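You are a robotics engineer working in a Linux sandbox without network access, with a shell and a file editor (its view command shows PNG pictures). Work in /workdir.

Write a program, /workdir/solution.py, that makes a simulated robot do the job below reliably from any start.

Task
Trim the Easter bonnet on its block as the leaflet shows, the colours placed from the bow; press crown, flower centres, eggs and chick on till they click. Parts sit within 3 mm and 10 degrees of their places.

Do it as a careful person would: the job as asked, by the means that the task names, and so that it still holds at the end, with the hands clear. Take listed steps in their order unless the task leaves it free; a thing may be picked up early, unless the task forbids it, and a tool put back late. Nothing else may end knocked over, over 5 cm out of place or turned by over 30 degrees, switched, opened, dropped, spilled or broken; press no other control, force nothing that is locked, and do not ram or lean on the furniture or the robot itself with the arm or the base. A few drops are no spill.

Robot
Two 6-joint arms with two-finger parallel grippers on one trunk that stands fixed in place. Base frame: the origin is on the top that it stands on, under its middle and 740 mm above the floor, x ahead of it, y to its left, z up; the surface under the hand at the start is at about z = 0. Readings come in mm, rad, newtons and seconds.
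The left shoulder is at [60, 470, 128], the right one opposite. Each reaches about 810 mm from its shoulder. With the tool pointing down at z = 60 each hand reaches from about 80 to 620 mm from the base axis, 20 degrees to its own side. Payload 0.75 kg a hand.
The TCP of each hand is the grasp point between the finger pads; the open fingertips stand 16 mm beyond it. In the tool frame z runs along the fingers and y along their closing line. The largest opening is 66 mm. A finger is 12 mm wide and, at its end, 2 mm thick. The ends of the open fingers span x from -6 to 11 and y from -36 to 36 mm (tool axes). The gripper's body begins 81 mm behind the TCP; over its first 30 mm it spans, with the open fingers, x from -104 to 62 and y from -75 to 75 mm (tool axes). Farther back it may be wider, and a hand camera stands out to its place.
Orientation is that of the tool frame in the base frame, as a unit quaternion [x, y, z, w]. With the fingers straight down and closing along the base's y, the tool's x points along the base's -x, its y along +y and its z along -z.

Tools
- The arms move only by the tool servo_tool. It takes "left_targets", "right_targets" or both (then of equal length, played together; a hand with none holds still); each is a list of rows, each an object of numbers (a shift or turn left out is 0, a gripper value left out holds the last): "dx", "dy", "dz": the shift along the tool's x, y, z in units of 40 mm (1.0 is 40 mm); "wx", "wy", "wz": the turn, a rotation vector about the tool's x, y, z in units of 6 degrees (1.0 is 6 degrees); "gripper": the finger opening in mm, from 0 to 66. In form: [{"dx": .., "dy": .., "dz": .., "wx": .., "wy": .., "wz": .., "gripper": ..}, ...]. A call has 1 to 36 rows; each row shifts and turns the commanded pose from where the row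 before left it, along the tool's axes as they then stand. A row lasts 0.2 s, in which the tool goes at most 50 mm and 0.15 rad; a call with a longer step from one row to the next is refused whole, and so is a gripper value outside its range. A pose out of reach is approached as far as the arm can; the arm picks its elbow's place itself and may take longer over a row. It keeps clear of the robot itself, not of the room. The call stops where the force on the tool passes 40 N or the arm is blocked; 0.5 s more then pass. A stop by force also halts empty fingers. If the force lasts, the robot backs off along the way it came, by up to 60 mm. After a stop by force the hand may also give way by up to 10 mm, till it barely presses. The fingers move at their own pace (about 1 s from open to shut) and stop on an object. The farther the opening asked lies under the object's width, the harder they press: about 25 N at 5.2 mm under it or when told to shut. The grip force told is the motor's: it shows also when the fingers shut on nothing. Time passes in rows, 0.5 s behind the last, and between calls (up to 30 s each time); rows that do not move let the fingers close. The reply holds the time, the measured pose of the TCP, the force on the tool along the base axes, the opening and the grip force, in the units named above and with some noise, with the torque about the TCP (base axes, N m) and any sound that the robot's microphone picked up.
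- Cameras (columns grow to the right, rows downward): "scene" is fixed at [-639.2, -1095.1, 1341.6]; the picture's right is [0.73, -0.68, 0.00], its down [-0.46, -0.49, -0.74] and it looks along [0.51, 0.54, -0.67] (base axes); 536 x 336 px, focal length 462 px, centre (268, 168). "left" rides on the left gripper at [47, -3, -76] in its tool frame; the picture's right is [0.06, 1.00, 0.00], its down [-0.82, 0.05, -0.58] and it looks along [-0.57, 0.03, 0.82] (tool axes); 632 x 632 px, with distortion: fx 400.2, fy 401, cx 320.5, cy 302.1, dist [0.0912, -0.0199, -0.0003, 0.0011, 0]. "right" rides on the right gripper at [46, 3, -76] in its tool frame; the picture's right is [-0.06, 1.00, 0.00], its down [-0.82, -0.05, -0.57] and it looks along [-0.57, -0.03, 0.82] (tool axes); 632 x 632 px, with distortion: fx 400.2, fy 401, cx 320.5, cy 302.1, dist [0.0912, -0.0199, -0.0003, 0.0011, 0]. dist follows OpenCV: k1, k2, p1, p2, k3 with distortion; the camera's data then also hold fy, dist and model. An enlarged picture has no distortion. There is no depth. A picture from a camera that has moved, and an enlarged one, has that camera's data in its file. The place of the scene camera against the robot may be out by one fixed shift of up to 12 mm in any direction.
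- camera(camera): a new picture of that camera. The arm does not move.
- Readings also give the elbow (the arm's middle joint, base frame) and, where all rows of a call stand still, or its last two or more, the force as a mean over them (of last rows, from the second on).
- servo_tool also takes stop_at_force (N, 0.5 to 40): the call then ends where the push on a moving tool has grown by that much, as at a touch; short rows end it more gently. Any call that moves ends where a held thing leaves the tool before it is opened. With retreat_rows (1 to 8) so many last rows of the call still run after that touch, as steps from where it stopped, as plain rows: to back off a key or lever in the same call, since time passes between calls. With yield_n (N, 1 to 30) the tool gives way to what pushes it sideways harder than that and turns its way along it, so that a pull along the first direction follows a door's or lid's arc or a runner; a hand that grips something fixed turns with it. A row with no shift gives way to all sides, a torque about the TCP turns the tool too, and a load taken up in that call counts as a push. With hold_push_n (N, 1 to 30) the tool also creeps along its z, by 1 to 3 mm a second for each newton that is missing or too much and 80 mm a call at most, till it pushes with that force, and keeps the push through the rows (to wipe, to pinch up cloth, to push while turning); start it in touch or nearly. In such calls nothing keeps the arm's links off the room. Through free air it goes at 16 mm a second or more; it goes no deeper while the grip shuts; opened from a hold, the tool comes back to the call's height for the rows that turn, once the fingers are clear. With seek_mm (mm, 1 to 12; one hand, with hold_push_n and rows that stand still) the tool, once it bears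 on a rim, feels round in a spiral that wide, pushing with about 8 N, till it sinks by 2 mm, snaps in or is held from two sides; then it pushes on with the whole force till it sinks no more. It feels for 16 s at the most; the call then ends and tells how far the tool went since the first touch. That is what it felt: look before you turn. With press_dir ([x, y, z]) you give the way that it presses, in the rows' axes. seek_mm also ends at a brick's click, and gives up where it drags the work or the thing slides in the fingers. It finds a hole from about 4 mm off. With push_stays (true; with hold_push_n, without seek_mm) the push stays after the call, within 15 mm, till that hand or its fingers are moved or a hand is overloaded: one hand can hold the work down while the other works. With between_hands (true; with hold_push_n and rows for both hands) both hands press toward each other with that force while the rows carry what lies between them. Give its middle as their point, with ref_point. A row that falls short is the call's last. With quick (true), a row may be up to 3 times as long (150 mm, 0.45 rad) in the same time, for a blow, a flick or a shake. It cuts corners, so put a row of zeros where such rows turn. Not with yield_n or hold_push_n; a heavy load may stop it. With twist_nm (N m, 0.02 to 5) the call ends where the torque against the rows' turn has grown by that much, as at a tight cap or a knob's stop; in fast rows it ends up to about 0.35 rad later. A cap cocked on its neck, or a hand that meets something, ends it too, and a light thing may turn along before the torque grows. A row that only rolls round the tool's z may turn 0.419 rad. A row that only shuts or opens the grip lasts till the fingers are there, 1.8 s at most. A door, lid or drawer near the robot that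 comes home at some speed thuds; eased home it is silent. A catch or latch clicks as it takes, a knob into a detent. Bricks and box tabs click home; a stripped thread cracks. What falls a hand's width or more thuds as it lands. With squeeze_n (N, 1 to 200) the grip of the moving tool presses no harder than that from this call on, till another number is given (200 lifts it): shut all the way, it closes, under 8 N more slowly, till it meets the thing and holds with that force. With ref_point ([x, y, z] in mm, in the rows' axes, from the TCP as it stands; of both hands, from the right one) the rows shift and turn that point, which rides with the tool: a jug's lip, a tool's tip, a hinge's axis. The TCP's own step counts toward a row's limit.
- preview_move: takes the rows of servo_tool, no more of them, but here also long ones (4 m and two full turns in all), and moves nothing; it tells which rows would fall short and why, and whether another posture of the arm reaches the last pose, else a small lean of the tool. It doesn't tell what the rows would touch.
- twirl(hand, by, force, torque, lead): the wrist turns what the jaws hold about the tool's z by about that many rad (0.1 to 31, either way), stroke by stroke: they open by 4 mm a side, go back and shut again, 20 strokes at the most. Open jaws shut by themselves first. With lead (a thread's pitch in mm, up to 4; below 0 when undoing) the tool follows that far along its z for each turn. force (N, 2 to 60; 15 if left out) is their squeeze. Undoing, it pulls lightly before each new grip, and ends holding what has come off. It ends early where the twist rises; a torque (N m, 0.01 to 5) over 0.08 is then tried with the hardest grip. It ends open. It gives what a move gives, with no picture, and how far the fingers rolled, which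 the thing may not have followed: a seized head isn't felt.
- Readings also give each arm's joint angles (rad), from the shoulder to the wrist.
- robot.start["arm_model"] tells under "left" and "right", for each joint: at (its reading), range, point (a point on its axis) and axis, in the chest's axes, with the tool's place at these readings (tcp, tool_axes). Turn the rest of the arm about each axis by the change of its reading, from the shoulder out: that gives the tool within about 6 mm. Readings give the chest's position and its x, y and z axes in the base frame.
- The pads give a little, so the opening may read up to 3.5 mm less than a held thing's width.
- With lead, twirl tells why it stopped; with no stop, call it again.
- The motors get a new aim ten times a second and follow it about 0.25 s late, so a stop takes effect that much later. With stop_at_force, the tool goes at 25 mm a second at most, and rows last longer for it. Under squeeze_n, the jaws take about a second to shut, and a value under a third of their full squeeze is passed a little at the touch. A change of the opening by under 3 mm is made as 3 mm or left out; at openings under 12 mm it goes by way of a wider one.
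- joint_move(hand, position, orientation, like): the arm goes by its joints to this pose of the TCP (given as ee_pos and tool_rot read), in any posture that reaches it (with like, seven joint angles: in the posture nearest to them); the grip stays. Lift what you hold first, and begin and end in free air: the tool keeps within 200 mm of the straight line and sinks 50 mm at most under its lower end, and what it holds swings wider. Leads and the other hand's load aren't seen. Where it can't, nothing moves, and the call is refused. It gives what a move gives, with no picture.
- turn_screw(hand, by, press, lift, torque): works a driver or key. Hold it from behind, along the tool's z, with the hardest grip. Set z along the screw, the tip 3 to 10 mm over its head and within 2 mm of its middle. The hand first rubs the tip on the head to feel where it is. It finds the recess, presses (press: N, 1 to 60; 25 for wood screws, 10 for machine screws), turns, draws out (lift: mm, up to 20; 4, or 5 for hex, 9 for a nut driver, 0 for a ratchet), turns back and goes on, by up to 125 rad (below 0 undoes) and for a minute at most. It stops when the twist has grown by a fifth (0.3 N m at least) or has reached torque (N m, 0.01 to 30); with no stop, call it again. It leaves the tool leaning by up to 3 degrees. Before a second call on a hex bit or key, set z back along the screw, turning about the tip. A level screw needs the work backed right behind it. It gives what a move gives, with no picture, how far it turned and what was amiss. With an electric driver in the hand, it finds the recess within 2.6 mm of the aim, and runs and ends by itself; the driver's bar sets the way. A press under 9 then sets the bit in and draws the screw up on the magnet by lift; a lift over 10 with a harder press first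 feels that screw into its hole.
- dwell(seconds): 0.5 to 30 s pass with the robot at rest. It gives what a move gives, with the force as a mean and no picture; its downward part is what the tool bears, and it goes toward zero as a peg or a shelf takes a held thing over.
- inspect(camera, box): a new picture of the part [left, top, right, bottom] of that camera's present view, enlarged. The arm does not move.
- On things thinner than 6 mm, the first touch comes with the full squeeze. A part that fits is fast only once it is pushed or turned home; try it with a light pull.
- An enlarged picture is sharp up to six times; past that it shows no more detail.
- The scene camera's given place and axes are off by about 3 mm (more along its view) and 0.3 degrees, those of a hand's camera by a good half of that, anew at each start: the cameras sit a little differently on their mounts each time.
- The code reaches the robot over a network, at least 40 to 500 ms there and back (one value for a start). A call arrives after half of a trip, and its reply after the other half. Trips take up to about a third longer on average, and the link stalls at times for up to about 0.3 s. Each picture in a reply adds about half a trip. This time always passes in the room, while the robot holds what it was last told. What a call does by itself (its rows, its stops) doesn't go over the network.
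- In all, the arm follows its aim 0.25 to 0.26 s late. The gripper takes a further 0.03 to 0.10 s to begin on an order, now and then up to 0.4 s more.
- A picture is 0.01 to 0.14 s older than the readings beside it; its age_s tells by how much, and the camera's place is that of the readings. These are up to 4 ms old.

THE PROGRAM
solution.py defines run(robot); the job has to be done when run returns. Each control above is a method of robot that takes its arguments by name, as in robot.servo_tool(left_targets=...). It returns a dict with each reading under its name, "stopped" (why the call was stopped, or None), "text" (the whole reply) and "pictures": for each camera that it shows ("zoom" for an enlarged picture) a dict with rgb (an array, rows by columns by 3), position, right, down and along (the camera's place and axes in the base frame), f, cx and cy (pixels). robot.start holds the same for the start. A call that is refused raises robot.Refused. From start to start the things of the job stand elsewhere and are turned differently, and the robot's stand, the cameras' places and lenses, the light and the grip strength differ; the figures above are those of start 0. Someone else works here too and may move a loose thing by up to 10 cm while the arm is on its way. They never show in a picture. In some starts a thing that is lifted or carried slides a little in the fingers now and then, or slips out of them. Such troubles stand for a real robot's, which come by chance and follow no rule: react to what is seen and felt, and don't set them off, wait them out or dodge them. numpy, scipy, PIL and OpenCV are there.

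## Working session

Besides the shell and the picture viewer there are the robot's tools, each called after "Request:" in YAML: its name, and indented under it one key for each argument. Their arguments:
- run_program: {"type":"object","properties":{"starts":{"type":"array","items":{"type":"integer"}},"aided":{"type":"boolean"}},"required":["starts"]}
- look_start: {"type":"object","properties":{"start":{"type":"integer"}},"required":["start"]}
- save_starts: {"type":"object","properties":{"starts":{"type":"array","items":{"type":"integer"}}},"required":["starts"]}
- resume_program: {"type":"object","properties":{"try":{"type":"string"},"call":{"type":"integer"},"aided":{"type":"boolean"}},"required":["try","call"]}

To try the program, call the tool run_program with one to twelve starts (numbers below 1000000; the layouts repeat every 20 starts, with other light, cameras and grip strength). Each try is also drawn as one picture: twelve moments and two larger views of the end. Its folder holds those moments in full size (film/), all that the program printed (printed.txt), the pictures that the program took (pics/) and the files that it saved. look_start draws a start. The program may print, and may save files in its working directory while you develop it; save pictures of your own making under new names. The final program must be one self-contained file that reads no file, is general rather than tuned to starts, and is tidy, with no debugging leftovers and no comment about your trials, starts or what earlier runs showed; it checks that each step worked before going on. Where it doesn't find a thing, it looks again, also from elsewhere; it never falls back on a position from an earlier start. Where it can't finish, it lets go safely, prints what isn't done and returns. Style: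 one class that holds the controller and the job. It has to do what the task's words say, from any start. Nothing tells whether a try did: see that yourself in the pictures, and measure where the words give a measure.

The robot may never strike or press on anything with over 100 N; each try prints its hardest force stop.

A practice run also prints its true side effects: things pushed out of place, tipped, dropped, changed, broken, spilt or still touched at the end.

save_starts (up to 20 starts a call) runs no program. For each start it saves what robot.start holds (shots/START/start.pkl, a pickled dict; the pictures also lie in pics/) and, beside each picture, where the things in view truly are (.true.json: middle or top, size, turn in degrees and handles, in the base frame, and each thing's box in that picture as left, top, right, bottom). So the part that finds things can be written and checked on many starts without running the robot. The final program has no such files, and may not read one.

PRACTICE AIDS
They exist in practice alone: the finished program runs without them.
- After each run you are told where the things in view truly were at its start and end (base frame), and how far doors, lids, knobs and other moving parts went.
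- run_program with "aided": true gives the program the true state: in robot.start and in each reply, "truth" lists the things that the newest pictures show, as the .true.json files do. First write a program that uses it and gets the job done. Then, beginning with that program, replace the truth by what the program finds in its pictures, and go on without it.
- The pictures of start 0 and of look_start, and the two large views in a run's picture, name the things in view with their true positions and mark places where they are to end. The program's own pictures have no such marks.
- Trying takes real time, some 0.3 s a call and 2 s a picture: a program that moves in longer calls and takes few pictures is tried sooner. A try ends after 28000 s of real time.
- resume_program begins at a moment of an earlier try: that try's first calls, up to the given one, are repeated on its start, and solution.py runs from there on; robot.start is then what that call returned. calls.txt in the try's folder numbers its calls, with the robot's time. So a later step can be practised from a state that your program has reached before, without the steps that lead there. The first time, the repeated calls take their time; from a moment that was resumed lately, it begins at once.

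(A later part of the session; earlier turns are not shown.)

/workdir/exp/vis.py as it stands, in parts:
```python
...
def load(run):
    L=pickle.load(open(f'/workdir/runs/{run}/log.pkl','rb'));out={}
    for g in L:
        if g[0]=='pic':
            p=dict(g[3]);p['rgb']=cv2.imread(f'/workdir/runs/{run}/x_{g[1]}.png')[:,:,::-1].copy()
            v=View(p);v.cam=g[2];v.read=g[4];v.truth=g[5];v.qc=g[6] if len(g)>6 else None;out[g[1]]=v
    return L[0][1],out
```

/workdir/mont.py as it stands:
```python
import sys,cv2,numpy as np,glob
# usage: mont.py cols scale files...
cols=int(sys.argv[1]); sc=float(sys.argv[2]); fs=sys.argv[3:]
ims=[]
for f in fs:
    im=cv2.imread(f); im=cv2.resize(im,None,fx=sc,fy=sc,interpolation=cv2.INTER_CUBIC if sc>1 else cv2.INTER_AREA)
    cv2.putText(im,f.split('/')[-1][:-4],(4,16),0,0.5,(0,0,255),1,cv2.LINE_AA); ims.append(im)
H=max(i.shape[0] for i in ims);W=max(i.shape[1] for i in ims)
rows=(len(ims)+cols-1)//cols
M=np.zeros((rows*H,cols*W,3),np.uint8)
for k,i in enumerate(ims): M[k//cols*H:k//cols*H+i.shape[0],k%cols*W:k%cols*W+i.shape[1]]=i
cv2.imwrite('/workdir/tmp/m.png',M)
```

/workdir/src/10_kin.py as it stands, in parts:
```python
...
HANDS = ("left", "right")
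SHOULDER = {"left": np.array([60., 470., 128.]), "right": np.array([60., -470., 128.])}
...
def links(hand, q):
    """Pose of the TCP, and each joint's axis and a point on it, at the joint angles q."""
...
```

Request:
run_program:
  starts: [0,1,2,3,4,5,6,7,8,9]
  aided: true

```text
start 0: the program ran to its end; ended at 167 s after 110 calls; force stops 0; side effects: none; picture: runs/010_start0/film.png
truly, at the start (base frame, mm): wooden hat block middle [253.0, -26.0, 34.0], turned -89.0 degrees; bonnet brim middle [215.0, 233.0, 13.0], turned -125.0 degrees; lilac hatband middle [407.0, 190.0, 7.0], turned 14.0 degrees; yarn nest middle [429.0, 322.0, 7.0], turned -105.0 degrees; felt leaf ring middle [224.0, -180.0, 6.0], turned 130.0 degrees; large pink flower middle [371.0, -324.0, 9.0], turned 22.0 degrees; small purple flower middle [451.0, -403.0, 9.0], turned 106.0 degrees; felt leaf ring middle [225.0, -437.0, 6.0], turned -174.0 degrees; large lilac flower middle [290.0, -322.0, 9.0], turned -64.0 degrees; small white flower middle [-4.0, -188.0, 9.0], turned 127.0 degrees; felt leaf ring middle [204.0, -331.0, 6.0], turned -59.0 degrees; large purple flower middle [373.0, -243.0, 9.0], turned 76.0 degrees; small pink flower middle [1.0, -298.0, 9.0], turned 127.0 degrees; bonnet crown middle [428.0, 85.0, 26.0], turned -80.0 degrees; felt chick middle [378.0, 415.0, 12.0], turned -18.0 degrees; blue felt egg middle [219.0, -118.0, 12.0], turned 70.0 degrees
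truly, at the end (base frame, mm): wooden hat block middle [253.0, -26.0, 34.0], turned -89.0 degrees; bonnet brim middle [215.0, 233.0, 13.0], turned -125.0 degrees; lilac hatband middle [407.0, 190.0, 7.0], turned 14.0 degrees; yarn nest middle [429.0, 322.0, 7.0], turned -105.0 degrees; felt leaf ring middle [224.0, -180.0, 6.0], turned 130.0 degrees; large pink flower middle [371.0, -324.0, 9.0], turned 22.0 degrees; small purple flower middle [451.0, -403.0, 9.0], turned 106.0 degrees; felt leaf ring middle [225.0, -437.0, 6.0], turned -174.0 degrees; large lilac flower middle [290.0, -322.0, 9.0], turned -64.0 degrees; small white flower middle [-4.0, -188.0, 9.0], turned 127.0 degrees; large purple flower middle [373.0, -243.0, 9.0], turned 76.0 degrees; small pink flower middle [1.0, -298.0, 9.0], turned 127.0 degrees; bonnet crown middle [428.0, 85.0, 26.0], turned -80.0 degrees; felt chick middle [378.0, 415.0, 12.0], turned -18.0 degrees; blue felt egg middle [219.0, -118.0, 12.0], turned 70.0 degrees; flower centre middle [356.0, -182.0, 8.0], turned -20.0 degrees

start 1: the program ran to its end; ended at 168 s after 110 calls; force stops 0; side effects: none; picture: runs/010_start1/film.png
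truly, at the start (base frame, mm): wooden hat block middle [333.0, 22.0, 34.0], turned -109.0 degrees; bonnet brim middle [273.0, 273.0, 13.0], turned 158.0 degrees; lilac hatband middle [484.0, 201.0, 7.0], turned 101.0 degrees; yarn nest middle [496.0, 314.0, 7.0], turned 171.0 degrees; felt leaf ring middle [232.0, -133.0, 6.0], turned -94.0 degrees; large pink flower middle [404.0, -320.0, 9.0], turned -6.0 degrees; small purple flower middle [444.0, -392.0, 9.0], turned 35.0 degrees; felt leaf ring middle [215.0, -341.0, 6.0], turned -99.0 degrees; large lilac flower middle [292.0, -342.0, 9.0], turned 165.0 degrees; small white flower middle [154.0, -62.0, 9.0], turned -121.0 degrees; felt leaf ring middle [141.0, -223.0, 6.0], turned 149.0 degrees; large purple flower middle [307.0, -158.0, 9.0], turned -5.0 degrees; small pink flower middle [283.0, -244.0, 9.0], turned -179.0 degrees; bonnet crown middle [480.0, 63.0, 26.0], turned -98.0 degrees; felt chick middle [480.0, 393.0, 12.0], turned 7.0 degrees; flower centre middle [419.0, 244.0, 8.0], turned -168.0 degrees
truly, at the end (base frame, mm): wooden hat block middle [333.0, 22.0, 34.0], turned -109.0 degrees; bonnet brim middle [273.0, 273.0, 13.0], turned 158.0 degrees; lilac hatband middle [484.0, 201.0, 7.0], turned 101.0 degrees; yarn nest middle [496.0, 314.0, 7.0], turned 171.0 degrees; felt leaf ring middle [232.0, -133.0, 6.0], turned -94.0 degrees; large pink flower middle [404.0, -320.0, 9.0], turned -6.0 degrees; small purple flower middle [444.0, -392.0, 9.0], turned 35.0 degrees; felt leaf ring middle [215.0, -341.0, 6.0], turned -99.0 degrees; large lilac flower middle [292.0, -342.0, 9.0], turned 165.0 degrees; small white flower middle [154.0, -62.0, 9.0], turned -121.0 degrees; felt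 leaf ring middle [141.0, -223.0, 6.0], turned 149.0 degrees; large purple flower middle [307.0, -158.0, 9.0], turned -5.0 degrees; small pink flower middle [283.0, -244.0, 9.0], turned -179.0 degrees; bonnet crown middle [480.0, 63.0, 26.0], turned -98.0 degrees; felt chick middle [480.0, 393.0, 12.0], turned 7.0 degrees; flower centre middle [419.0, 244.0, 8.0], turned -168.0 degrees

start 2: the program ran to its end; ended at 183 s after 110 calls; force stops 0; side effects: none; picture: runs/010_start2/film.png
truly, at the start (base frame, mm): wooden hat block middle [339.0, 68.0, 34.0], turned -103.0 degrees; bonnet brim middle [220.0, 348.0, 13.0], turned -92.0 degrees; lilac hatband middle [449.0, 230.0, 7.0], turned -31.0 degrees; yarn nest middle [391.0, 452.0, 7.0], turned -59.0 degrees; felt leaf ring middle [194.0, -85.0, 6.0], turned -80.0 degrees; large pink flower middle [424.0, -306.0, 9.0], turned 20.0 degrees; small purple flower middle [193.0, -156.0, 9.0], turned 179.0 degrees; felt leaf ring middle [101.0, -153.0, 6.0], turned 127.0 degrees; large lilac flower middle [335.0, -261.0, 9.0], turned -73.0 degrees; small white flower middle [155.0, -344.0, 9.0], turned -75.0 degrees; felt leaf ring middle [248.0, -300.0, 6.0], turned -57.0 degrees; large purple flower middle [173.0, 29.0, 9.0], turned -15.0 degrees; small pink flower middle [346.0, -130.0, 9.0], turned -29.0 degrees; bonnet crown middle [492.0, 399.0, 26.0], turned 147.0 degrees; felt chick middle [431.0, 306.0, 12.0], turned -84.0 degrees; flower centre middle [296.0, -178.0, 8.0], turned 33.0 degrees
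truly, at the end (base frame, mm): wooden hat block middle [339.0, 68.0, 34.0], turned -103.0 degrees; bonnet brim middle [220.0, 348.0, 13.0], turned -92.0 degrees; lilac hatband middle [449.0, 230.0, 7.0], turned -31.0 degrees; yarn nest middle [391.0, 452.0, 7.0], turned -59.0 degrees; felt leaf ring middle [194.0, -85.0, 6.0], turned -80.0 degrees; large pink flower middle [424.0, -306.0, 9.0], turned 20.0 degrees; small purple flower middle [193.0, -156.0, 9.0], turned 179.0 degrees; felt leaf ring middle [101.0, -153.0, 6.0], turned 127.0 degrees; large lilac flower middle [335.0, -261.0, 9.0], turned -73.0 degrees; small white flower middle [155.0, -344.0, 9.0], turned -75.0 degrees; felt leaf ring middle [248.0, -300.0, 6.0], turned -57.0 degrees; large purple flower middle [173.0, 29.0, 9.0], turned -15.0 degrees; small pink flower middle [346.0, -130.0, 9.0], turned -29.0 degrees; bonnet crown middle [492.0, 399.0, 26.0], turned 147.0 degrees; felt chick middle [431.0, 306.0, 12.0], turned -84.0 degrees; flower centre middle [296.0, -178.0, 8.0], turned 33.0 degrees

start 3: the program ran to its end; ended at 173 s after 110 calls; force stops 0; side effects: none; picture: runs/010_start3/film.png
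truly, at the start (base frame, mm): wooden hat block middle [326.0, 140.0, 34.0], turned -95.0 degrees; bonnet brim middle [302.0, 361.0, 13.0], turned -106.0 degrees; lilac hatband middle [476.0, 275.0, 7.0], turned -80.0 degrees; yarn nest middle [483.0, 442.0, 7.0], turned 112.0 degrees; felt leaf ring middle [251.0, -21.0, 6.0], turned -84.0 degrees; large pink flower middle [377.0, -107.0, 9.0], turned -100.0 degrees; small purple flower middle [88.0, -86.0, 9.0], turned -65.0 degrees; felt leaf ring middle [105.0, 16.0, 6.0], turned -175.0 degrees; large lilac flower middle [352.0, -190.0, 9.0], turned 0.0 degrees; small white flower middle [417.0, -10.0, 9.0], turned 131.0 degrees; felt leaf ring middle [244.0, -231.0, 6.0], turned -159.0 degrees; large purple flower middle [335.0, -27.0, 9.0], turned -42.0 degrees; small pink flower middle [155.0, -67.0, 9.0], turned -74.0 degrees; bonnet crown middle [462.0, 188.0, 26.0], turned -80.0 degrees; felt chick middle [421.0, 554.0, 12.0], turned 96.0 degrees; flower centre middle [487.0, 349.0, 8.0], turned 132.0 degrees
truly, at the end (base frame, mm): wooden hat block middle [326.0, 140.0, 34.0], turned -95.0 degrees; bonnet brim middle [302.0, 361.0, 13.0], turned -106.0 degrees; lilac hatband middle [476.0, 275.0, 7.0], turned -80.0 degrees; yarn nest middle [483.0, 442.0, 7.0], turned 112.0 degrees; felt leaf ring middle [251.0, -21.0, 6.0], turned -84.0 degrees; large pink flower middle [377.0, -107.0, 9.0], turned -100.0 degrees; small purple flower middle [88.0, -86.0, 9.0], turned -65.0 degrees; felt leaf ring middle [105.0, 16.0, 6.0], turned -175.0 degrees; large lilac flower middle [352.0, -190.0, 9.0], turned 0.0 degrees; small white flower middle [417.0, -10.0, 9.0], turned 131.0 degrees; felt leaf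 ring middle [244.0, -231.0, 6.0], turned -159.0 degrees; large purple flower middle [335.0, -27.0, 9.0], turned -42.0 degrees; small pink flower middle [155.0, -67.0, 9.0], turned -74.0 degrees; bonnet crown middle [462.0, 188.0, 26.0], turned -80.0 degrees; felt chick middle [421.0, 554.0, 12.0], turned 96.0 degrees; flower centre middle [487.0, 349.0, 8.0], turned 132.0 degrees

start 4: the program ran to its end; ended at 185 s after 110 calls; force stops 0; side effects: none; picture: runs/010_start4/film.png
truly, at the start (base frame, mm): wooden hat block middle [332.0, 36.0, 34.0], turned -90.0 degrees; bonnet brim middle [200.0, 257.0, 13.0], turned -99.0 degrees; lilac hatband middle [484.0, 205.0, 7.0], turned 79.0 degrees; yarn nest middle [377.0, 357.0, 7.0], turned 118.0 degrees; felt leaf ring middle [331.0, -113.0, 6.0], turned -102.0 degrees; large pink flower middle [63.0, -131.0, 9.0], turned -43.0 degrees; small purple flower middle [285.0, -260.0, 9.0], turned -68.0 degrees; felt leaf ring middle [212.0, -219.0, 6.0], turned -93.0 degrees; large lilac flower middle [190.0, -38.0, 9.0], turned -82.0 degrees; small white flower middle [398.0, -329.0, 9.0], turned 76.0 degrees; felt leaf ring middle [124.0, -332.0, 6.0], turned 143.0 degrees; large purple flower middle [354.0, -215.0, 9.0], turned 102.0 degrees; small pink flower middle [410.0, -137.0, 9.0], turned -87.0 degrees; bonnet crown middle [469.0, 93.0, 26.0], turned -100.0 degrees; felt chick middle [375.0, 176.0, 12.0], turned -3.0 degrees; blue felt egg middle [296.0, -345.0, 12.0], turned 63.0 degrees
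truly, at the end (base frame, mm): wooden hat block middle [332.0, 36.0, 34.0], turned -90.0 degrees; bonnet brim middle [200.0, 257.0, 13.0], turned -99.0 degrees; lilac hatband middle [484.0, 205.0, 7.0], turned 79.0 degrees; yarn nest middle [377.0, 357.0, 7.0], turned 118.0 degrees; felt leaf ring middle [331.0, -113.0, 6.0], turned -102.0 degrees; large pink flower middle [63.0, -131.0, 9.0], turned -43.0 degrees; small purple flower middle [285.0, -260.0, 9.0], turned -68.0 degrees; felt leaf ring middle [212.0, -219.0, 6.0], turned -93.0 degrees; large lilac flower middle [190.0, -38.0, 9.0], turned -82.0 degrees; small white flower middle [398.0, -329.0, 9.0], turned 76.0 degrees; felt leaf ring middle [124.0, -332.0, 6.0], turned 143.0 degrees; large purple flower middle [354.0, -215.0, 9.0], turned 102.0 degrees; small pink flower middle [410.0, -137.0, 9.0], turned -87.0 degrees; bonnet crown middle [469.0, 93.0, 26.0], turned -100.0 degrees; flower centre middle [524.0, -98.0, 8.0], turned 6.0 degrees; blue felt egg middle [296.0, -345.0, 12.0], turned 63.0 degrees

start 5: the program ran to its end; ended at 172 s after 110 calls; force stops 0; side effects: none; picture: runs/010_start5/film.png
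truly, at the start (base frame, mm): wooden hat block middle [326.0, 137.0, 34.0], turned -91.0 degrees; bonnet brim middle [318.0, 331.0, 13.0], turned -89.0 degrees; lilac hatband middle [499.0, 308.0, 7.0], turned -87.0 degrees; yarn nest middle [477.0, 383.0, 7.0], turned -7.0 degrees; felt leaf ring middle [247.0, -21.0, 6.0], turned -92.0 degrees; large pink flower middle [190.0, -278.0, 9.0], turned 78.0 degrees; small purple flower middle [327.0, -263.0, 9.0], turned 88.0 degrees; felt leaf ring middle [115.0, -38.0, 6.0], turned -55.0 degrees; large lilac flower middle [111.0, 87.0, 9.0], turned -179.0 degrees; small white flower middle [340.0, -163.0, 9.0], turned 163.0 degrees; felt leaf ring middle [253.0, -178.0, 6.0], turned -56.0 degrees; large purple flower middle [356.0, 3.0, 9.0], turned 4.0 degrees; small pink flower middle [357.0, -65.0, 9.0], turned 16.0 degrees; bonnet crown middle [474.0, 211.0, 26.0], turned -78.0 degrees; felt chick middle [339.0, 482.0, 12.0], turned 99.0 degrees; flower centre middle [419.0, -187.0, 8.0], turned -96.0 degrees
truly, at the end (base frame, mm): wooden hat block middle [326.0, 137.0, 34.0], turned -91.0 degrees; bonnet brim middle [318.0, 331.0, 13.0], turned -89.0 degrees; lilac hatband middle [499.0, 308.0, 7.0], turned -87.0 degrees; yarn nest middle [477.0, 383.0, 7.0], turned -7.0 degrees; felt leaf ring middle [247.0, -21.0, 6.0], turned -92.0 degrees; large pink flower middle [190.0, -278.0, 9.0], turned 78.0 degrees; small purple flower middle [327.0, -263.0, 9.0], turned 88.0 degrees; felt leaf ring middle [115.0, -38.0, 6.0], turned -55.0 degrees; large lilac flower middle [111.0, 87.0, 9.0], turned -179.0 degrees; small white flower middle [340.0, -163.0, 9.0], turned 163.0 degrees; felt leaf ring middle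 [253.0, -178.0, 6.0], turned -56.0 degrees; large purple flower middle [356.0, 3.0, 9.0], turned 4.0 degrees; small pink flower middle [357.0, -65.0, 9.0], turned 16.0 degrees; bonnet crown middle [474.0, 211.0, 26.0], turned -78.0 degrees; felt chick middle [339.0, 482.0, 12.0], turned 99.0 degrees; flower centre middle [419.0, -187.0, 8.0], turned -96.0 degrees

start 6: the program ran to its end; ended at 172 s after 110 calls; force stops 0; side effects: none; picture: runs/010_start6/film.png
truly, at the start (base frame, mm): wooden hat block middle [349.0, 139.0, 34.0], turned -91.0 degrees; bonnet brim middle [287.0, 353.0, 13.0], turned -82.0 degrees; lilac hatband middle [465.0, 303.0, 7.0], turned -100.0 degrees; yarn nest middle [463.0, 429.0, 7.0], turned -148.0 degrees; felt leaf ring middle [107.0, -204.0, 6.0], turned 101.0 degrees; large pink flower middle [275.0, -89.0, 9.0], turned -86.0 degrees; small purple flower middle [352.0, -124.0, 9.0], turned -12.0 degrees; felt leaf ring middle [184.0, -49.0, 6.0], turned 91.0 degrees; large lilac flower middle [197.0, -145.0, 9.0], turned -41.0 degrees; small white flower middle [425.0, 17.0, 9.0], turned -60.0 degrees; felt leaf ring middle [214.0, 72.0, 6.0], turned -89.0 degrees; large purple flower middle [340.0, -8.0, 9.0], turned -47.0 degrees; small pink flower middle [423.0, -81.0, 9.0], turned 56.0 degrees; bonnet crown middle [487.0, 210.0, 26.0], turned -91.0 degrees; felt chick middle [358.0, 551.0, 12.0], turned -15.0 degrees; flower centre middle [482.0, -3.0, 18.0], turned 111.0 degrees
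truly, at the end (base frame, mm): wooden hat block middle [349.0, 139.0, 34.0], turned -91.0 degrees; bonnet brim middle [287.0, 353.0, 13.0], turned -82.0 degrees; lilac hatband middle [465.0, 303.0, 7.0], turned -100.0 degrees; felt leaf ring middle [107.0, -204.0, 6.0], turned 101.0 degrees; large pink flower middle [275.0, -89.0, 9.0], turned -86.0 degrees; small purple flower middle [352.0, -124.0, 9.0], turned -12.0 degrees; felt leaf ring middle [184.0, -49.0, 6.0], turned 91.0 degrees; large lilac flower middle [197.0, -145.0, 9.0], turned -41.0 degrees; small white flower middle [425.0, 17.0, 9.0], turned -60.0 degrees; felt leaf ring middle [214.0, 72.0, 6.0], turned -89.0 degrees; large purple flower middle [340.0, -8.0, 9.0], turned -47.0 degrees; small pink flower middle [423.0, -81.0, 9.0], turned 56.0 degrees; bonnet crown middle [487.0, 210.0, 26.0], turned -91.0 degrees; flower centre middle [482.0, -3.0, 18.0], turned 111.0 degrees; blue felt egg middle [383.0, -227.0, 12.0], turned 148.0 degrees; flower centre middle [498.0, 78.0, 23.0], turned -89.0 degrees

start 7: the program ran to its end; ended at 200 s after 110 calls; force stops 0; side effects: none; picture: runs/010_start7/film.png
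truly, at the start (base frame, mm): wooden hat block middle [314.0, 230.0, 34.0], turned -83.0 degrees; bonnet brim middle [323.0, 438.0, 13.0], turned -90.0 degrees; lilac hatband middle [470.0, 384.0, 7.0], turned -81.0 degrees; yarn nest middle [480.0, 549.0, 7.0], turned 39.0 degrees; felt leaf ring middle [114.0, 221.0, 6.0], turned 14.0 degrees; large pink flower middle [264.0, 3.0, 9.0], turned 0.0 degrees; small purple flower middle [483.0, -136.0, 9.0], turned 30.0 degrees; felt leaf ring middle [391.0, -82.0, 6.0], turned 10.0 degrees; large lilac flower middle [260.0, -109.0, 9.0], turned -164.0 degrees; small white flower middle [173.0, 325.0, 9.0], turned -93.0 degrees; felt leaf ring middle [169.0, -37.0, 6.0], turned -67.0 degrees; large purple flower middle [341.0, 54.0, 9.0], turned -53.0 degrees; small pink flower middle [137.0, 62.0, 9.0], turned -26.0 degrees; bonnet crown middle [473.0, 292.0, 26.0], turned -62.0 degrees; felt chick middle [245.0, 610.0, 12.0], turned 42.0 degrees; flower centre middle [481.0, 394.0, 11.0], turned -160.0 degrees
truly, at the end (base frame, mm): wooden hat block middle [314.0, 230.0, 34.0], turned -83.0 degrees; bonnet brim middle [323.0, 438.0, 13.0], turned -90.0 degrees; lilac hatband middle [470.0, 384.0, 7.0], turned -81.0 degrees; yarn nest middle [480.0, 549.0, 7.0], turned 39.0 degrees; felt leaf ring middle [114.0, 221.0, 6.0], turned 14.0 degrees; large pink flower middle [264.0, 3.0, 9.0], turned 0.0 degrees; small purple flower middle [483.0, -136.0, 9.0], turned 30.0 degrees; felt leaf ring middle [391.0, -82.0, 6.0], turned 10.0 degrees; large lilac flower middle [260.0, -109.0, 9.0], turned -164.0 degrees; small white flower middle [173.0, 325.0, 9.0], turned -93.0 degrees; felt leaf ring middle [169.0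, -37.0, 6.0], turned -67.0 degrees; large purple flower middle [341.0, 54.0, 9.0], turned -53.0 degrees; small pink flower middle [137.0, 62.0, 9.0], turned -26.0 degrees; bonnet crown middle [473.0, 292.0, 26.0], turned -62.0 degrees; felt chick middle [245.0, 610.0, 12.0], turned 42.0 degrees; flower centre middle [481.0, 394.0, 11.0], turned -160.0 degrees

start 8: the program ran to its end; ended at 184 s after 110 calls; force stops 0; side effects: none; picture: runs/010_start8/film.png
truly, at the start (base frame, mm): wooden hat block middle [312.0, 245.0, 34.0], turned -91.0 degrees; bonnet brim middle [330.0, 454.0, 13.0], turned -93.0 degrees; lilac hatband middle [491.0, 397.0, 7.0], turned -178.0 degrees; yarn nest middle [250.0, 622.0, 7.0], turned 163.0 degrees; felt leaf ring middle [242.0, 95.0, 6.0], turned -102.0 degrees; large pink flower middle [378.0, -7.0, 9.0], turned -124.0 degrees; small purple flower middle [397.0, -88.0, 9.0], turned 156.0 degrees; felt leaf ring middle [250.0, -21.0, 6.0], turned -93.0 degrees; large lilac flower middle [304.0, -163.0, 9.0], turned -173.0 degrees; small white flower middle [119.0, 51.0, 9.0], turned -133.0 degrees; felt leaf ring middle [109.0, -83.0, 6.0], turned 54.0 degrees; large purple flower middle [329.0, 109.0, 9.0], turned 92.0 degrees; small pink flower middle [576.0, -123.0, 9.0], turned 71.0 degrees; bonnet crown middle [486.0, 554.0, 26.0], turned 75.0 degrees; felt chick middle [501.0, 630.0, 12.0], turned -90.0 degrees; flower centre middle [522.0, 154.0, 8.0], turned -47.0 degrees
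truly, at the end (base frame, mm): wooden hat block middle [312.0, 245.0, 34.0], turned -91.0 degrees; bonnet brim middle [330.0, 454.0, 13.0], turned -93.0 degrees; lilac hatband middle [491.0, 397.0, 7.0], turned -178.0 degrees; yarn nest middle [250.0, 622.0, 7.0], turned 163.0 degrees; felt leaf ring middle [242.0, 95.0, 6.0], turned -102.0 degrees; large pink flower middle [378.0, -7.0, 9.0], turned -124.0 degrees; small purple flower middle [397.0, -88.0, 9.0], turned 156.0 degrees; felt leaf ring middle [250.0, -21.0, 6.0], turned -93.0 degrees; large lilac flower middle [304.0, -163.0, 9.0], turned -173.0 degrees; small white flower middle [119.0, 51.0, 9.0], turned -133.0 degrees; felt leaf ring middle [109.0, -83.0, 6.0], turned 54.0 degrees; large purple flower middle [329.0, 109.0, 9.0], turned 92.0 degrees; small pink flower middle [576.0, -123.0, 9.0], turned 71.0 degrees; bonnet crown middle [486.0, 554.0, 26.0], turned 75.0 degrees; felt chick middle [501.0, 630.0, 12.0], turned -90.0 degrees; flower centre middle [522.0, 154.0, 8.0], turned -47.0 degrees

start 9: the program ran to its end; ended at 216 s after 110 calls; force stops 0; side effects: none; picture: runs/010_start9/film.png
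truly, at the start (base frame, mm): wooden hat block middle [319.0, 23.0, 34.0], turned -96.0 degrees; bonnet brim middle [151.0, 236.0, 13.0], turned 172.0 degrees; lilac hatband middle [321.0, 207.0, 7.0], turned 48.0 degrees; yarn nest middle [426.0, 386.0, 7.0], turned 77.0 degrees; felt leaf ring middle [144.0, 66.0, 6.0], turned -104.0 degrees; large pink flower middle [44.0, -112.0, 9.0], turned -96.0 degrees; small purple flower middle [206.0, -276.0, 9.0], turned 21.0 degrees; felt leaf ring middle [102.0, -30.0, 6.0], turned 88.0 degrees; large lilac flower middle [390.0, -233.0, 9.0], turned -32.0 degrees; small white flower middle [278.0, -256.0, 9.0], turned -132.0 degrees; felt leaf ring middle [234.0, -361.0, 6.0], turned 33.0 degrees; large purple flower middle [358.0, -125.0, 9.0], turned 80.0 degrees; small pink flower middle [336.0, -362.0, 9.0], turned -37.0 degrees; bonnet crown middle [487.0, 83.0, 26.0], turned -83.0 degrees; felt chick middle [376.0, 470.0, 12.0], turned 122.0 degrees; flower centre middle [499.0, 292.0, 8.0], turned -49.0 degrees
truly, at the end (base frame, mm): wooden hat block middle [319.0, 23.0, 34.0], turned -96.0 degrees; bonnet brim middle [151.0, 236.0, 13.0], turned 172.0 degrees; lilac hatband middle [321.0, 207.0, 7.0], turned 48.0 degrees; yarn nest middle [426.0, 386.0, 7.0], turned 77.0 degrees; felt leaf ring middle [144.0, 66.0, 6.0], turned -104.0 degrees; large pink flower middle [44.0, -112.0, 9.0], turned -96.0 degrees; small purple flower middle [206.0, -276.0, 9.0], turned 21.0 degrees; felt leaf ring middle [102.0, -30.0, 6.0], turned 88.0 degrees; large lilac flower middle [390.0, -233.0, 9.0], turned -32.0 degrees; small white flower middle [278.0, -256.0, 9.0], turned -132.0 degrees; felt leaf ring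 middle [234.0, -361.0, 6.0], turned 33.0 degrees; large purple flower middle [358.0, -125.0, 9.0], turned 80.0 degrees; small pink flower middle [336.0, -362.0, 9.0], turned -37.0 degrees; bonnet crown middle [487.0, 83.0, 26.0], turned -83.0 degrees; felt chick middle [376.0, 470.0, 12.0], turned 122.0 degrees; blue felt egg middle [403.0, -343.0, 12.0], turned -131.0 degrees
```

```bash
cd /workdir; cat > tmp/fr.py <<'E'
import sys,pickle; sys.path.insert(0,'/workdir')
exec(open('/workdir/src/10_kin.py').read());np.set_printoptions(precision=1,suppress=True,linewidth=200)
def gtau(h,q):
    T,ax,pt=links(h,q);W=pt[3];E=pt[2]
    ms=[(0.8,SHOULDER[h]+.65*(E-SHOULDER[h])),(0.75,E+.55*(W-E)),(0.9,W+80*T[:3,2])]
    first=[0,0,1,2,2,2]
    return np.array([sum(m*np.cross((c-pt[j])/1e3,[0,0,-9.81])@ax[j] for m,c in ms[first[j]:]) for j in range(6)])
for s in range(0,10,2):
  L=pickle.load(open(f'runs/010_start{s}/log.pkl','rb'))
  for h in HANDS:
    G=[g for g in L if g[0]=='go' and g[1]==h and g[2]=='big' and np.abs(g[3][-1]-g[-1]-[0,-.009,0,0,0,0]).max()>1e-6]
    D=np.array([(g[5]-g[4],g[3][-1]-g[5],gtau(h,g[5])) for g in G]);out=[]
    for j in range(6):
        ok=abs(D[:,0,j])>.03;sg=np.sign(D[ok,0,j]);A=np.c_[np.ones(ok.sum()),sg];e=D[ok,1,j]*1e3
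        x=np.linalg.lstsq(A,e)[0];out.append(f'{x[0]:5.1f}±{x[1]:4.1f}({np.std(A@x-e):.1f})')
    print(s,h[0],*out)
for s in (0,4):
  L=pickle.load(open(f'runs/010_start{s}/log.pkl','rb'))
  for g in L:
    if g[0]=='dwell': print('dwell',(g[5]-g[4])*1e3,'slack',(g[3]-g[5])*1e3)
    if g[0]=='go' and g[2][:1]=='s' and g[2] in('s00','s11','s21'): print(g[2],'want',(g[-1]-g[4])*1e3,'err',(g[5]-g[-1])*1e3,(links('left',g[5])[0]-links('left',g[-1])[0])[:3,3])
E
python tmp/fr.py; cd runs/010_start8; python ../../mont.py 6 0.5 x_l*.png x_r*.png
```

```text
0 l   6.9± 0.0(3.1)  -7.8± 6.5(6.1)  -1.0± 6.5(7.1) -14.6± 2.9(4.3)  -1.4± 1.2(5.5)   4.0± 5.3(3.8)
0 r  -0.2± 3.2(3.6) -11.0± 9.0(5.7)   5.0± 8.8(7.2)   5.8± 1.6(5.0)  -4.8± 1.3(5.5)  -1.4± 8.2(1.5)
2 l  -5.4± 0.3(8.6)   4.4± 9.2(4.3) -11.5± 8.0(3.9)   4.1± 1.8(10.1)   7.1± 2.3(2.9)  -2.2± 5.9(7.2)
2 r  -0.3± 3.5(5.0)  -6.7± 7.9(4.5)  -2.8± 7.9(7.6)   5.9± 1.3(5.2)  -1.6± 0.3(6.4)  -0.2± 5.6(4.1)
4 l  -4.4± 3.2(10.4)   4.6± 7.7(5.0)  -8.2± 6.8(6.8)  -2.0± 1.2(10.5)   4.6± 5.7(5.4)  -3.8± 5.5(7.9)
4 r  -0.5± 3.4(4.3)  -7.6± 9.4(4.1)  -0.0± 8.6(4.8)   6.6± 3.5(5.8)  -1.8±-0.2(4.8)  -1.9± 7.0(1.6)
6 l   0.5± 2.1(8.9)   1.0± 9.2(4.0)  -7.1±10.1(5.4)  -0.3± 1.7(9.7)   2.0± 3.4(2.5)  -1.0± 6.7(8.2)
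6 r   2.0± 3.2(6.0)  -5.5± 5.7(3.7)  -0.4± 3.6(4.8)   4.7± 2.9(6.2)  -2.0± 2.2(3.6)   0.1± 6.7(4.5)
8 l   1.2± 5.0(4.4)  -1.7± 9.1(6.6)  -3.1± 9.0(9.5)  -8.4± 1.9(6.8)   1.9±-0.3(5.9)   1.9± 6.2(1.8)
8 r   4.0± 2.2(9.2)   2.9± 8.0(3.7)  -5.6± 7.1(6.0)   3.4± 1.2(8.4)   1.2± 1.9(4.2)   1.5± 3.7(6.6)
dwell [-0.5  0.9 -2.1  0.7  5.6 -0.6] slack [  3.3  -7.4  -3.7 -17.3  -5.3   3.3]
dwell [ 1.4 -0.6 -0.3 -1.3 -1.5  0.3] slack [  1.8  -6.8  -3.3 -16.   -3.7   3. ]
s00 want [  1.8 -11.6 -39.6 -16.   46.3   3. ] err [-1.6 -5.4  3.5 18.4  5.5 -2.6] [1.2 3.5 0.8]
s00 want [  1.6  19.2  32.8 -18.4 -55.5   2.6] err [-0.7  0.2  5.4 16.7 -2.7 -0.6] [ 1.8  2.5 -1.6]
s00 want [  3.9   6.  -12.6 -16.7   3.7   3.8] err [-0.3  3.4  0.7 15.5  8.9 -4.2] [ 1.2  3.2 -1.3]
s00 want [ -0.4  -8.8   2.1 -15.5  -6.3   3.4] err [-2.1 -3.3  1.8 13.3  1.3 -2.5] [1.  1.7 0.6]
s00 want [ -0.3   2.5   2.6 -13.3  -4.9  -0. ] err [-2.6  1.6  7.  13.4 -2.4 -1.5] [ 0.5  2.2 -2.5]
s11 want [ -0.1 -11.6 -38.9 -18.6  46.9   7.5] err [-3.7 -4.   3.6 17.   1.4 -2.8] [0.9 2.3 0.3]
s11 want [  3.7  17.8  32.6 -17.  -51.5   2.8] err [-2.5 -1.8  4.6 16.   2.  -3.7] [ 0.8  2.7 -0.7]
s11 want [  5.7   8.  -11.8 -16.   -1.1   6.9] err [ 0.5  1.3  3.2 18.7 -0.9 -7.2] [ 2.6  2.7 -1.3]
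s11 want [ -1.2  -6.7  -0.4 -18.7   3.6   6.5] err [-2.3 -9.2 -0.5 15.1  3.8 -1.5] [1.3 1.8 3.2]
s11 want [ -0.2   8.4   4.9 -15.1  -7.4  -1. ] err [ -1.9  -1.1   4.9  19.3   4.2 -11.3] [ 1.2  3.6 -1. ]
s21 want [  1.9 -12.7 -41.1 -19.3  45.8  11.3] err [-1.6 -7.8  3.8 19.6  3.8 -8.5] [1.5 3.5 1.5]
s21 want [  1.6  21.6  32.4 -19.6 -53.8   8.5] err [-0.8 -3.2 10.8 18.7 -4.  -5.8] [ 1.3  3.8 -2. ]
s21 want [  4.1   9.4 -18.  -18.7   5.    9. ] err [ 0.6 -2.7  7.4 17.4  2.6 -3.9] [ 1.3  4.2 -1.2]
s21 want [ -1.3  -2.7  -4.7 -17.4   0.1   3.1] err [-2.7 -8.   4.7 15.9  1.7 -2.2] [0.7 2.7 1.3]
s21 want [  0.2   7.2  -0.3 -15.9  -5.4  -0.3] err [-0.9 -0.9 -0.2 16.6 -2.2 -7.9] [2.6 1.2 0.4]
dwell [ 1.5 -1.4  2.3 -0.  -0.9  1.5] slack [ -0.5  -6.6  -2.1 -16.6   3.1   6.5]
dwell [ 0.2  0.8 -1.6  0.   0.9  0.2] slack [  3.1  -7.3   1.4 -16.6 -10.5   0.4]
dwell [ 0.7  1.1 -1.9 -1.3 -1.7  0.7] slack [  2.5  -8.4   3.3 -15.3  -8.7  -0.3]
s00 want [  2.5  -1.9 -42.6 -15.3  39.7  -0.3] err [-0.5  2.5  2.6 13.5  5.4  0.1] [ 1.1  2.7 -2. ]
s00 want [  0.5  -0.   43.3 -13.5 -53.8  -0.1] err [-0.7 -0.9 -2.7 16.5  4.7 -5.3] [2.2 2.  1.3]
s00 want [  2.8   9.  -10.9 -16.5   0.8   7.4] err [ 1.2  1.7  6.6 12.2 -0.3  1.3] [ 1.7  2.9 -2.8]
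s00 want [ -1.7  -7.7   0.1 -12.2  -0.4  -1.8] err [-4.5  8.1 -4.8 10.8  2.3 -8.7] [ 0.3 -0.6 -2.6]
s00 want [  2.9 -10.2  11.7 -10.8  -7.1   7.1] err [ 1.6  3.5  5.5  9.  -4.1  1.8] [ 1.9  1.8 -3.4]
s11 want [  0.6  -6.8 -43.9 -18.5  42.7   5.3] err [-0.4  7.6 -0.6 17.3  4.7  0.1] [ 2.3  2.4 -3.6]
s11 want [  0.4  -5.2  46.5 -17.3 -53.1  -0.1] err [-0.7  3.7  0.7 16.6  3.  -5.4] [ 2.   2.3 -2. ]
s11 want [  2.8   4.5 -14.3 -16.6   2.4   7.5] err [ 1.7  3.6  0.8 17.4  7.3  4.3] [ 2.6  3.8 -2. ]
s11 want [ -2.2  -9.6   5.9 -17.4  -8.   -4.8] err [-4.3  9.7 -1.5 14.   0.5 -8.8] [ 0.7  0.1 -4.4]
s11 want [  2.7 -11.8   8.4 -14.   -5.2   7.2] err [-1.1  6.9  2.6 16.  -0.3  3. ] [ 1.9  1.9 -4.2]
s21 want [  1.1  -9.4 -48.5 -16.   48.7  -3. ] err [-0.2  4.8  2.4 17.2  4.5 -6.9] [ 2.   3.  -3.1]
s21 want [  0.2  -2.4  43.5 -17.2 -52.9   6.9] err [-0.8  3.6 -2.2 17.2  4.1 -3.9] [ 2.3  2.  -1.1]
s21 want [  2.9   4.6 -11.4 -17.2   1.4   6. ] err [ 0.4 -0.8  2.4 17.3 10.1 -2.6] [ 1.5  4.2 -0.3]
s21 want [ -0.9  -5.2   4.3 -17.3 -10.8   2.1] err [-5.5  4.  -1.6 16.6  4.9  1.5] [ 0.1  0.8 -1.5]
s21 want [  3.9  -6.1   8.5 -16.6  -9.7  -3.1] err [-1.7  5.2  2.2 19.2  5.  -6.5] [ 1.6  2.9 -3.2]
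dwell [-0.   1.4 -3.  -0.   1.6  1.6] slack [  1.7 -15.6   0.8 -19.2  -6.6   4.9]
dwell [-0.4 -0.1 -0.6  0.   0.7 -0.4] slack [-2.7  4.1 -7.  -1.7  6.  -5.8]
dwell [-0.5  1.  -1.9  0.   0.8 -0.5] slack [-2.2  3.  -5.1 -1.7  5.2 -5.3]
s00 want [ -2.2  -1.8 -41.4  -1.7  55.2  -5.3] err [ -2.  -24.1  14.1  -5.5  -6.4   0.2] [-3.3  1.7  3.8]
s00 want [  2.   37.9  22.2   5.5 -43.7  -0.2] err [  2.4 -15.6  17.2   2.4 -15.6  -0.4] [-0.2  2.4  0.2]
s00 want [  0.8  21.8 -24.4  -2.4  16.6   3.6] err [  2.9 -14.3  13.3  -5.4  -2.7   6.9] [-2.1  2.8  0.9]
s00 want [ -3.6   8.9 -10.6   5.4   5.4  -7.7] err [ 2.5 -7.8  9.   3.2 -4.4  2.3] [ 0.1  2.3 -0. ]
s00 want [-5.   7.  -4.6 -3.2  0.8 -4.8] err [-0.6 -7.9  4.9 -0.7 -1.4  2. ] [-1.   0.8  1.2]
s11 want [ -2.    4.5 -43.6   0.2  51.8  -0. ] err [ 0.3 -7.   5.9  0.7  5.5  0.9] [-1.5  2.5  0.6]
s11 want [ -0.3  20.8  30.4  -0.7 -55.6  -0.9] err [  0.1 -16.5  10.6  -2.8  -5.4  -1. ] [-1.7  1.5  2.4]
s11 want [  3.1  22.7 -17.8   2.8   6.4   4.2] err [ -2.9 -20.7  17.2   0.5  -4.7   3.4] [-3.2  3.   1.9]
s11 want [  2.2  15.3 -14.4  -0.5   7.4  -4.1] err [  2.7 -15.4  13.8  -4.2  -5.9   6.3] [-1.7  2.5  1.1]
s11 want [-5.1 14.6 -9.4  4.2  2.3 -8.8] err [  1.  -14.7   9.1   0.5  -2.7  -1.2] [-1.   2.1  2.2]
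s21 want [ -1.    0.8 -45.4  -0.5  52.8   1.2] err [ -0.3 -15.8  11.7  -1.5  -4.7   8.1] [-1.9  2.   1.8]
s21 want [  0.3  29.7  24.5   1.5 -45.4  -8.1] err [  0.3 -21.5  11.3   1.2   0.   -7.6] [-1.8  3.1  3.8]
s21 want [  2.9  27.7 -18.5  -1.2   0.9  10.8] err [ -2.4 -18.6  10.6  -4.8   2.4   4.2] [-3.6  2.1  3.1]
s21 want [ 1.7 13.2 -7.8  4.8  0.2 -4.9] err [ -2.1 -14.7   8.5   0.5  -2.   -5.8] [-1.8  1.5  2.4]
s21 want [-0.4 13.9 -4.1 -0.5 -1.6  3.3] err [  0.7 -13.7   4.3  -4.3  -4.4  10. ] [-0.8  0.1  3.3]
dwell [ 0.2 -1.3  1.8 -0.  -0.5  0.2] slack [ -0.9   6.   -6.1   4.3   4.9 -10.2]
dwell [-0.1  0.3 -0.8  0.   0.5 -0.1] slack [ -0.    5.6 -10.3   0.1   2.    2. ]
dwell [ 0.6 -1.5  1.6 -1.3 -2.5  0.7] slack [ -0.6   7.2 -11.9   1.4   4.6   1.3]
s00 want [ -0.6  13.7 -57.8   1.4  53.    1.3] err [  0.4 -12.2  12.3  -1.3  -2.6   6.8] [-1.4  1.9  2.4]
s00 want [ -0.4  14.7  33.7   1.3 -45.8  -6.8] err [ -0.1 -10.7   4.2  -0.8  -4.2   3.6] [-0.3  0.1  4.1]
s00 want [  2.2  18.9 -17.8   0.8   9.7  -1.5] err [ 0.7 -9.6  4.8  1.2  1.1 -2.9] [-0.3  1.5  3.4]
s00 want [-1.2  3.6  2.  -1.2 -1.8  2.4] err [ 2.2 -4.4  3.8 -5.2 -3.   6.2] [-0.1  0.3  1.1]
s00 want [-3.9  2.3  3.1  5.2 -1.8 -7.8] err [-1.1 -2.3  1.2  2.5 -0.2 -0.5] [-0.2  0.2  0.8]
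s11 want [  0.1   0.  -50.4  -0.   50.4  -0.7] err [ 0.5 -0.8  3.4  1.3 -0.1 -1.5] [ 0.   0.9 -0.6]
s11 want [ -0.5   3.3  42.5  -1.3 -48.3   1.5] err [ 0.8 -6.2 12.7 -5.  -3.9  6.4] [-1.7  1.4 -0.7]
s11 want [  1.3  14.3 -26.3   5.    9.3  -4.2] err [ -2.  -11.6  10.4   1.8  -4.5  -4.1] [-1.4  0.9  2.7]
s11 want [ 1.5  5.6 -3.7 -1.8  3.8  3.6] err [ 1.6 -6.   0.3 -4.6  0.1  8.3] [-0.2  0.1  2.9]
s11 want [-3.2  3.9  6.5  4.6 -4.8 -9.9] err [ 0.3 -3.5  3.8  1.2 -4.1 -1.7] [0.3 0.3 0.6]
s21 want [ -0.3   1.  -49.7  -1.2  52.5   1.7] err [-0.  -2.2 10.7 -1.8 -2.8  5.2] [-1.3  1.2 -2.1]
s21 want [  0.    4.7  35.2   1.8 -45.6  -5.2] err [ 0.3 -6.1  5.4 -1.3 -1.9 -1.6] [-0.6  0.7  1.4]
s21 want [  1.8  14.2 -19.    1.3   7.4   3.7] err [ -1.2 -11.3   2.    0.5   1.2   4. ] [-0.9  0.4  5.1]
s21 want [ 0.7  5.3  4.8 -0.5 -1.9 -4.5] err [-0.8 -3.6  7.3 -1.9 -4.3 -2.7] [-1.1  0.2 -0.4]
s21 want [-0.8  1.4 -0.4  1.9 -0.4  1.1] err [-2.8 -4.5  5.1  2.4 -8.3  5. ] [-0.5 -0.9  0.7]
dwell [-0.3  0.8 -1.6  1.3  3.4 -0.4] slack [ 3.2 -5.3 -3.5 -3.7  4.9 -4.6]
```

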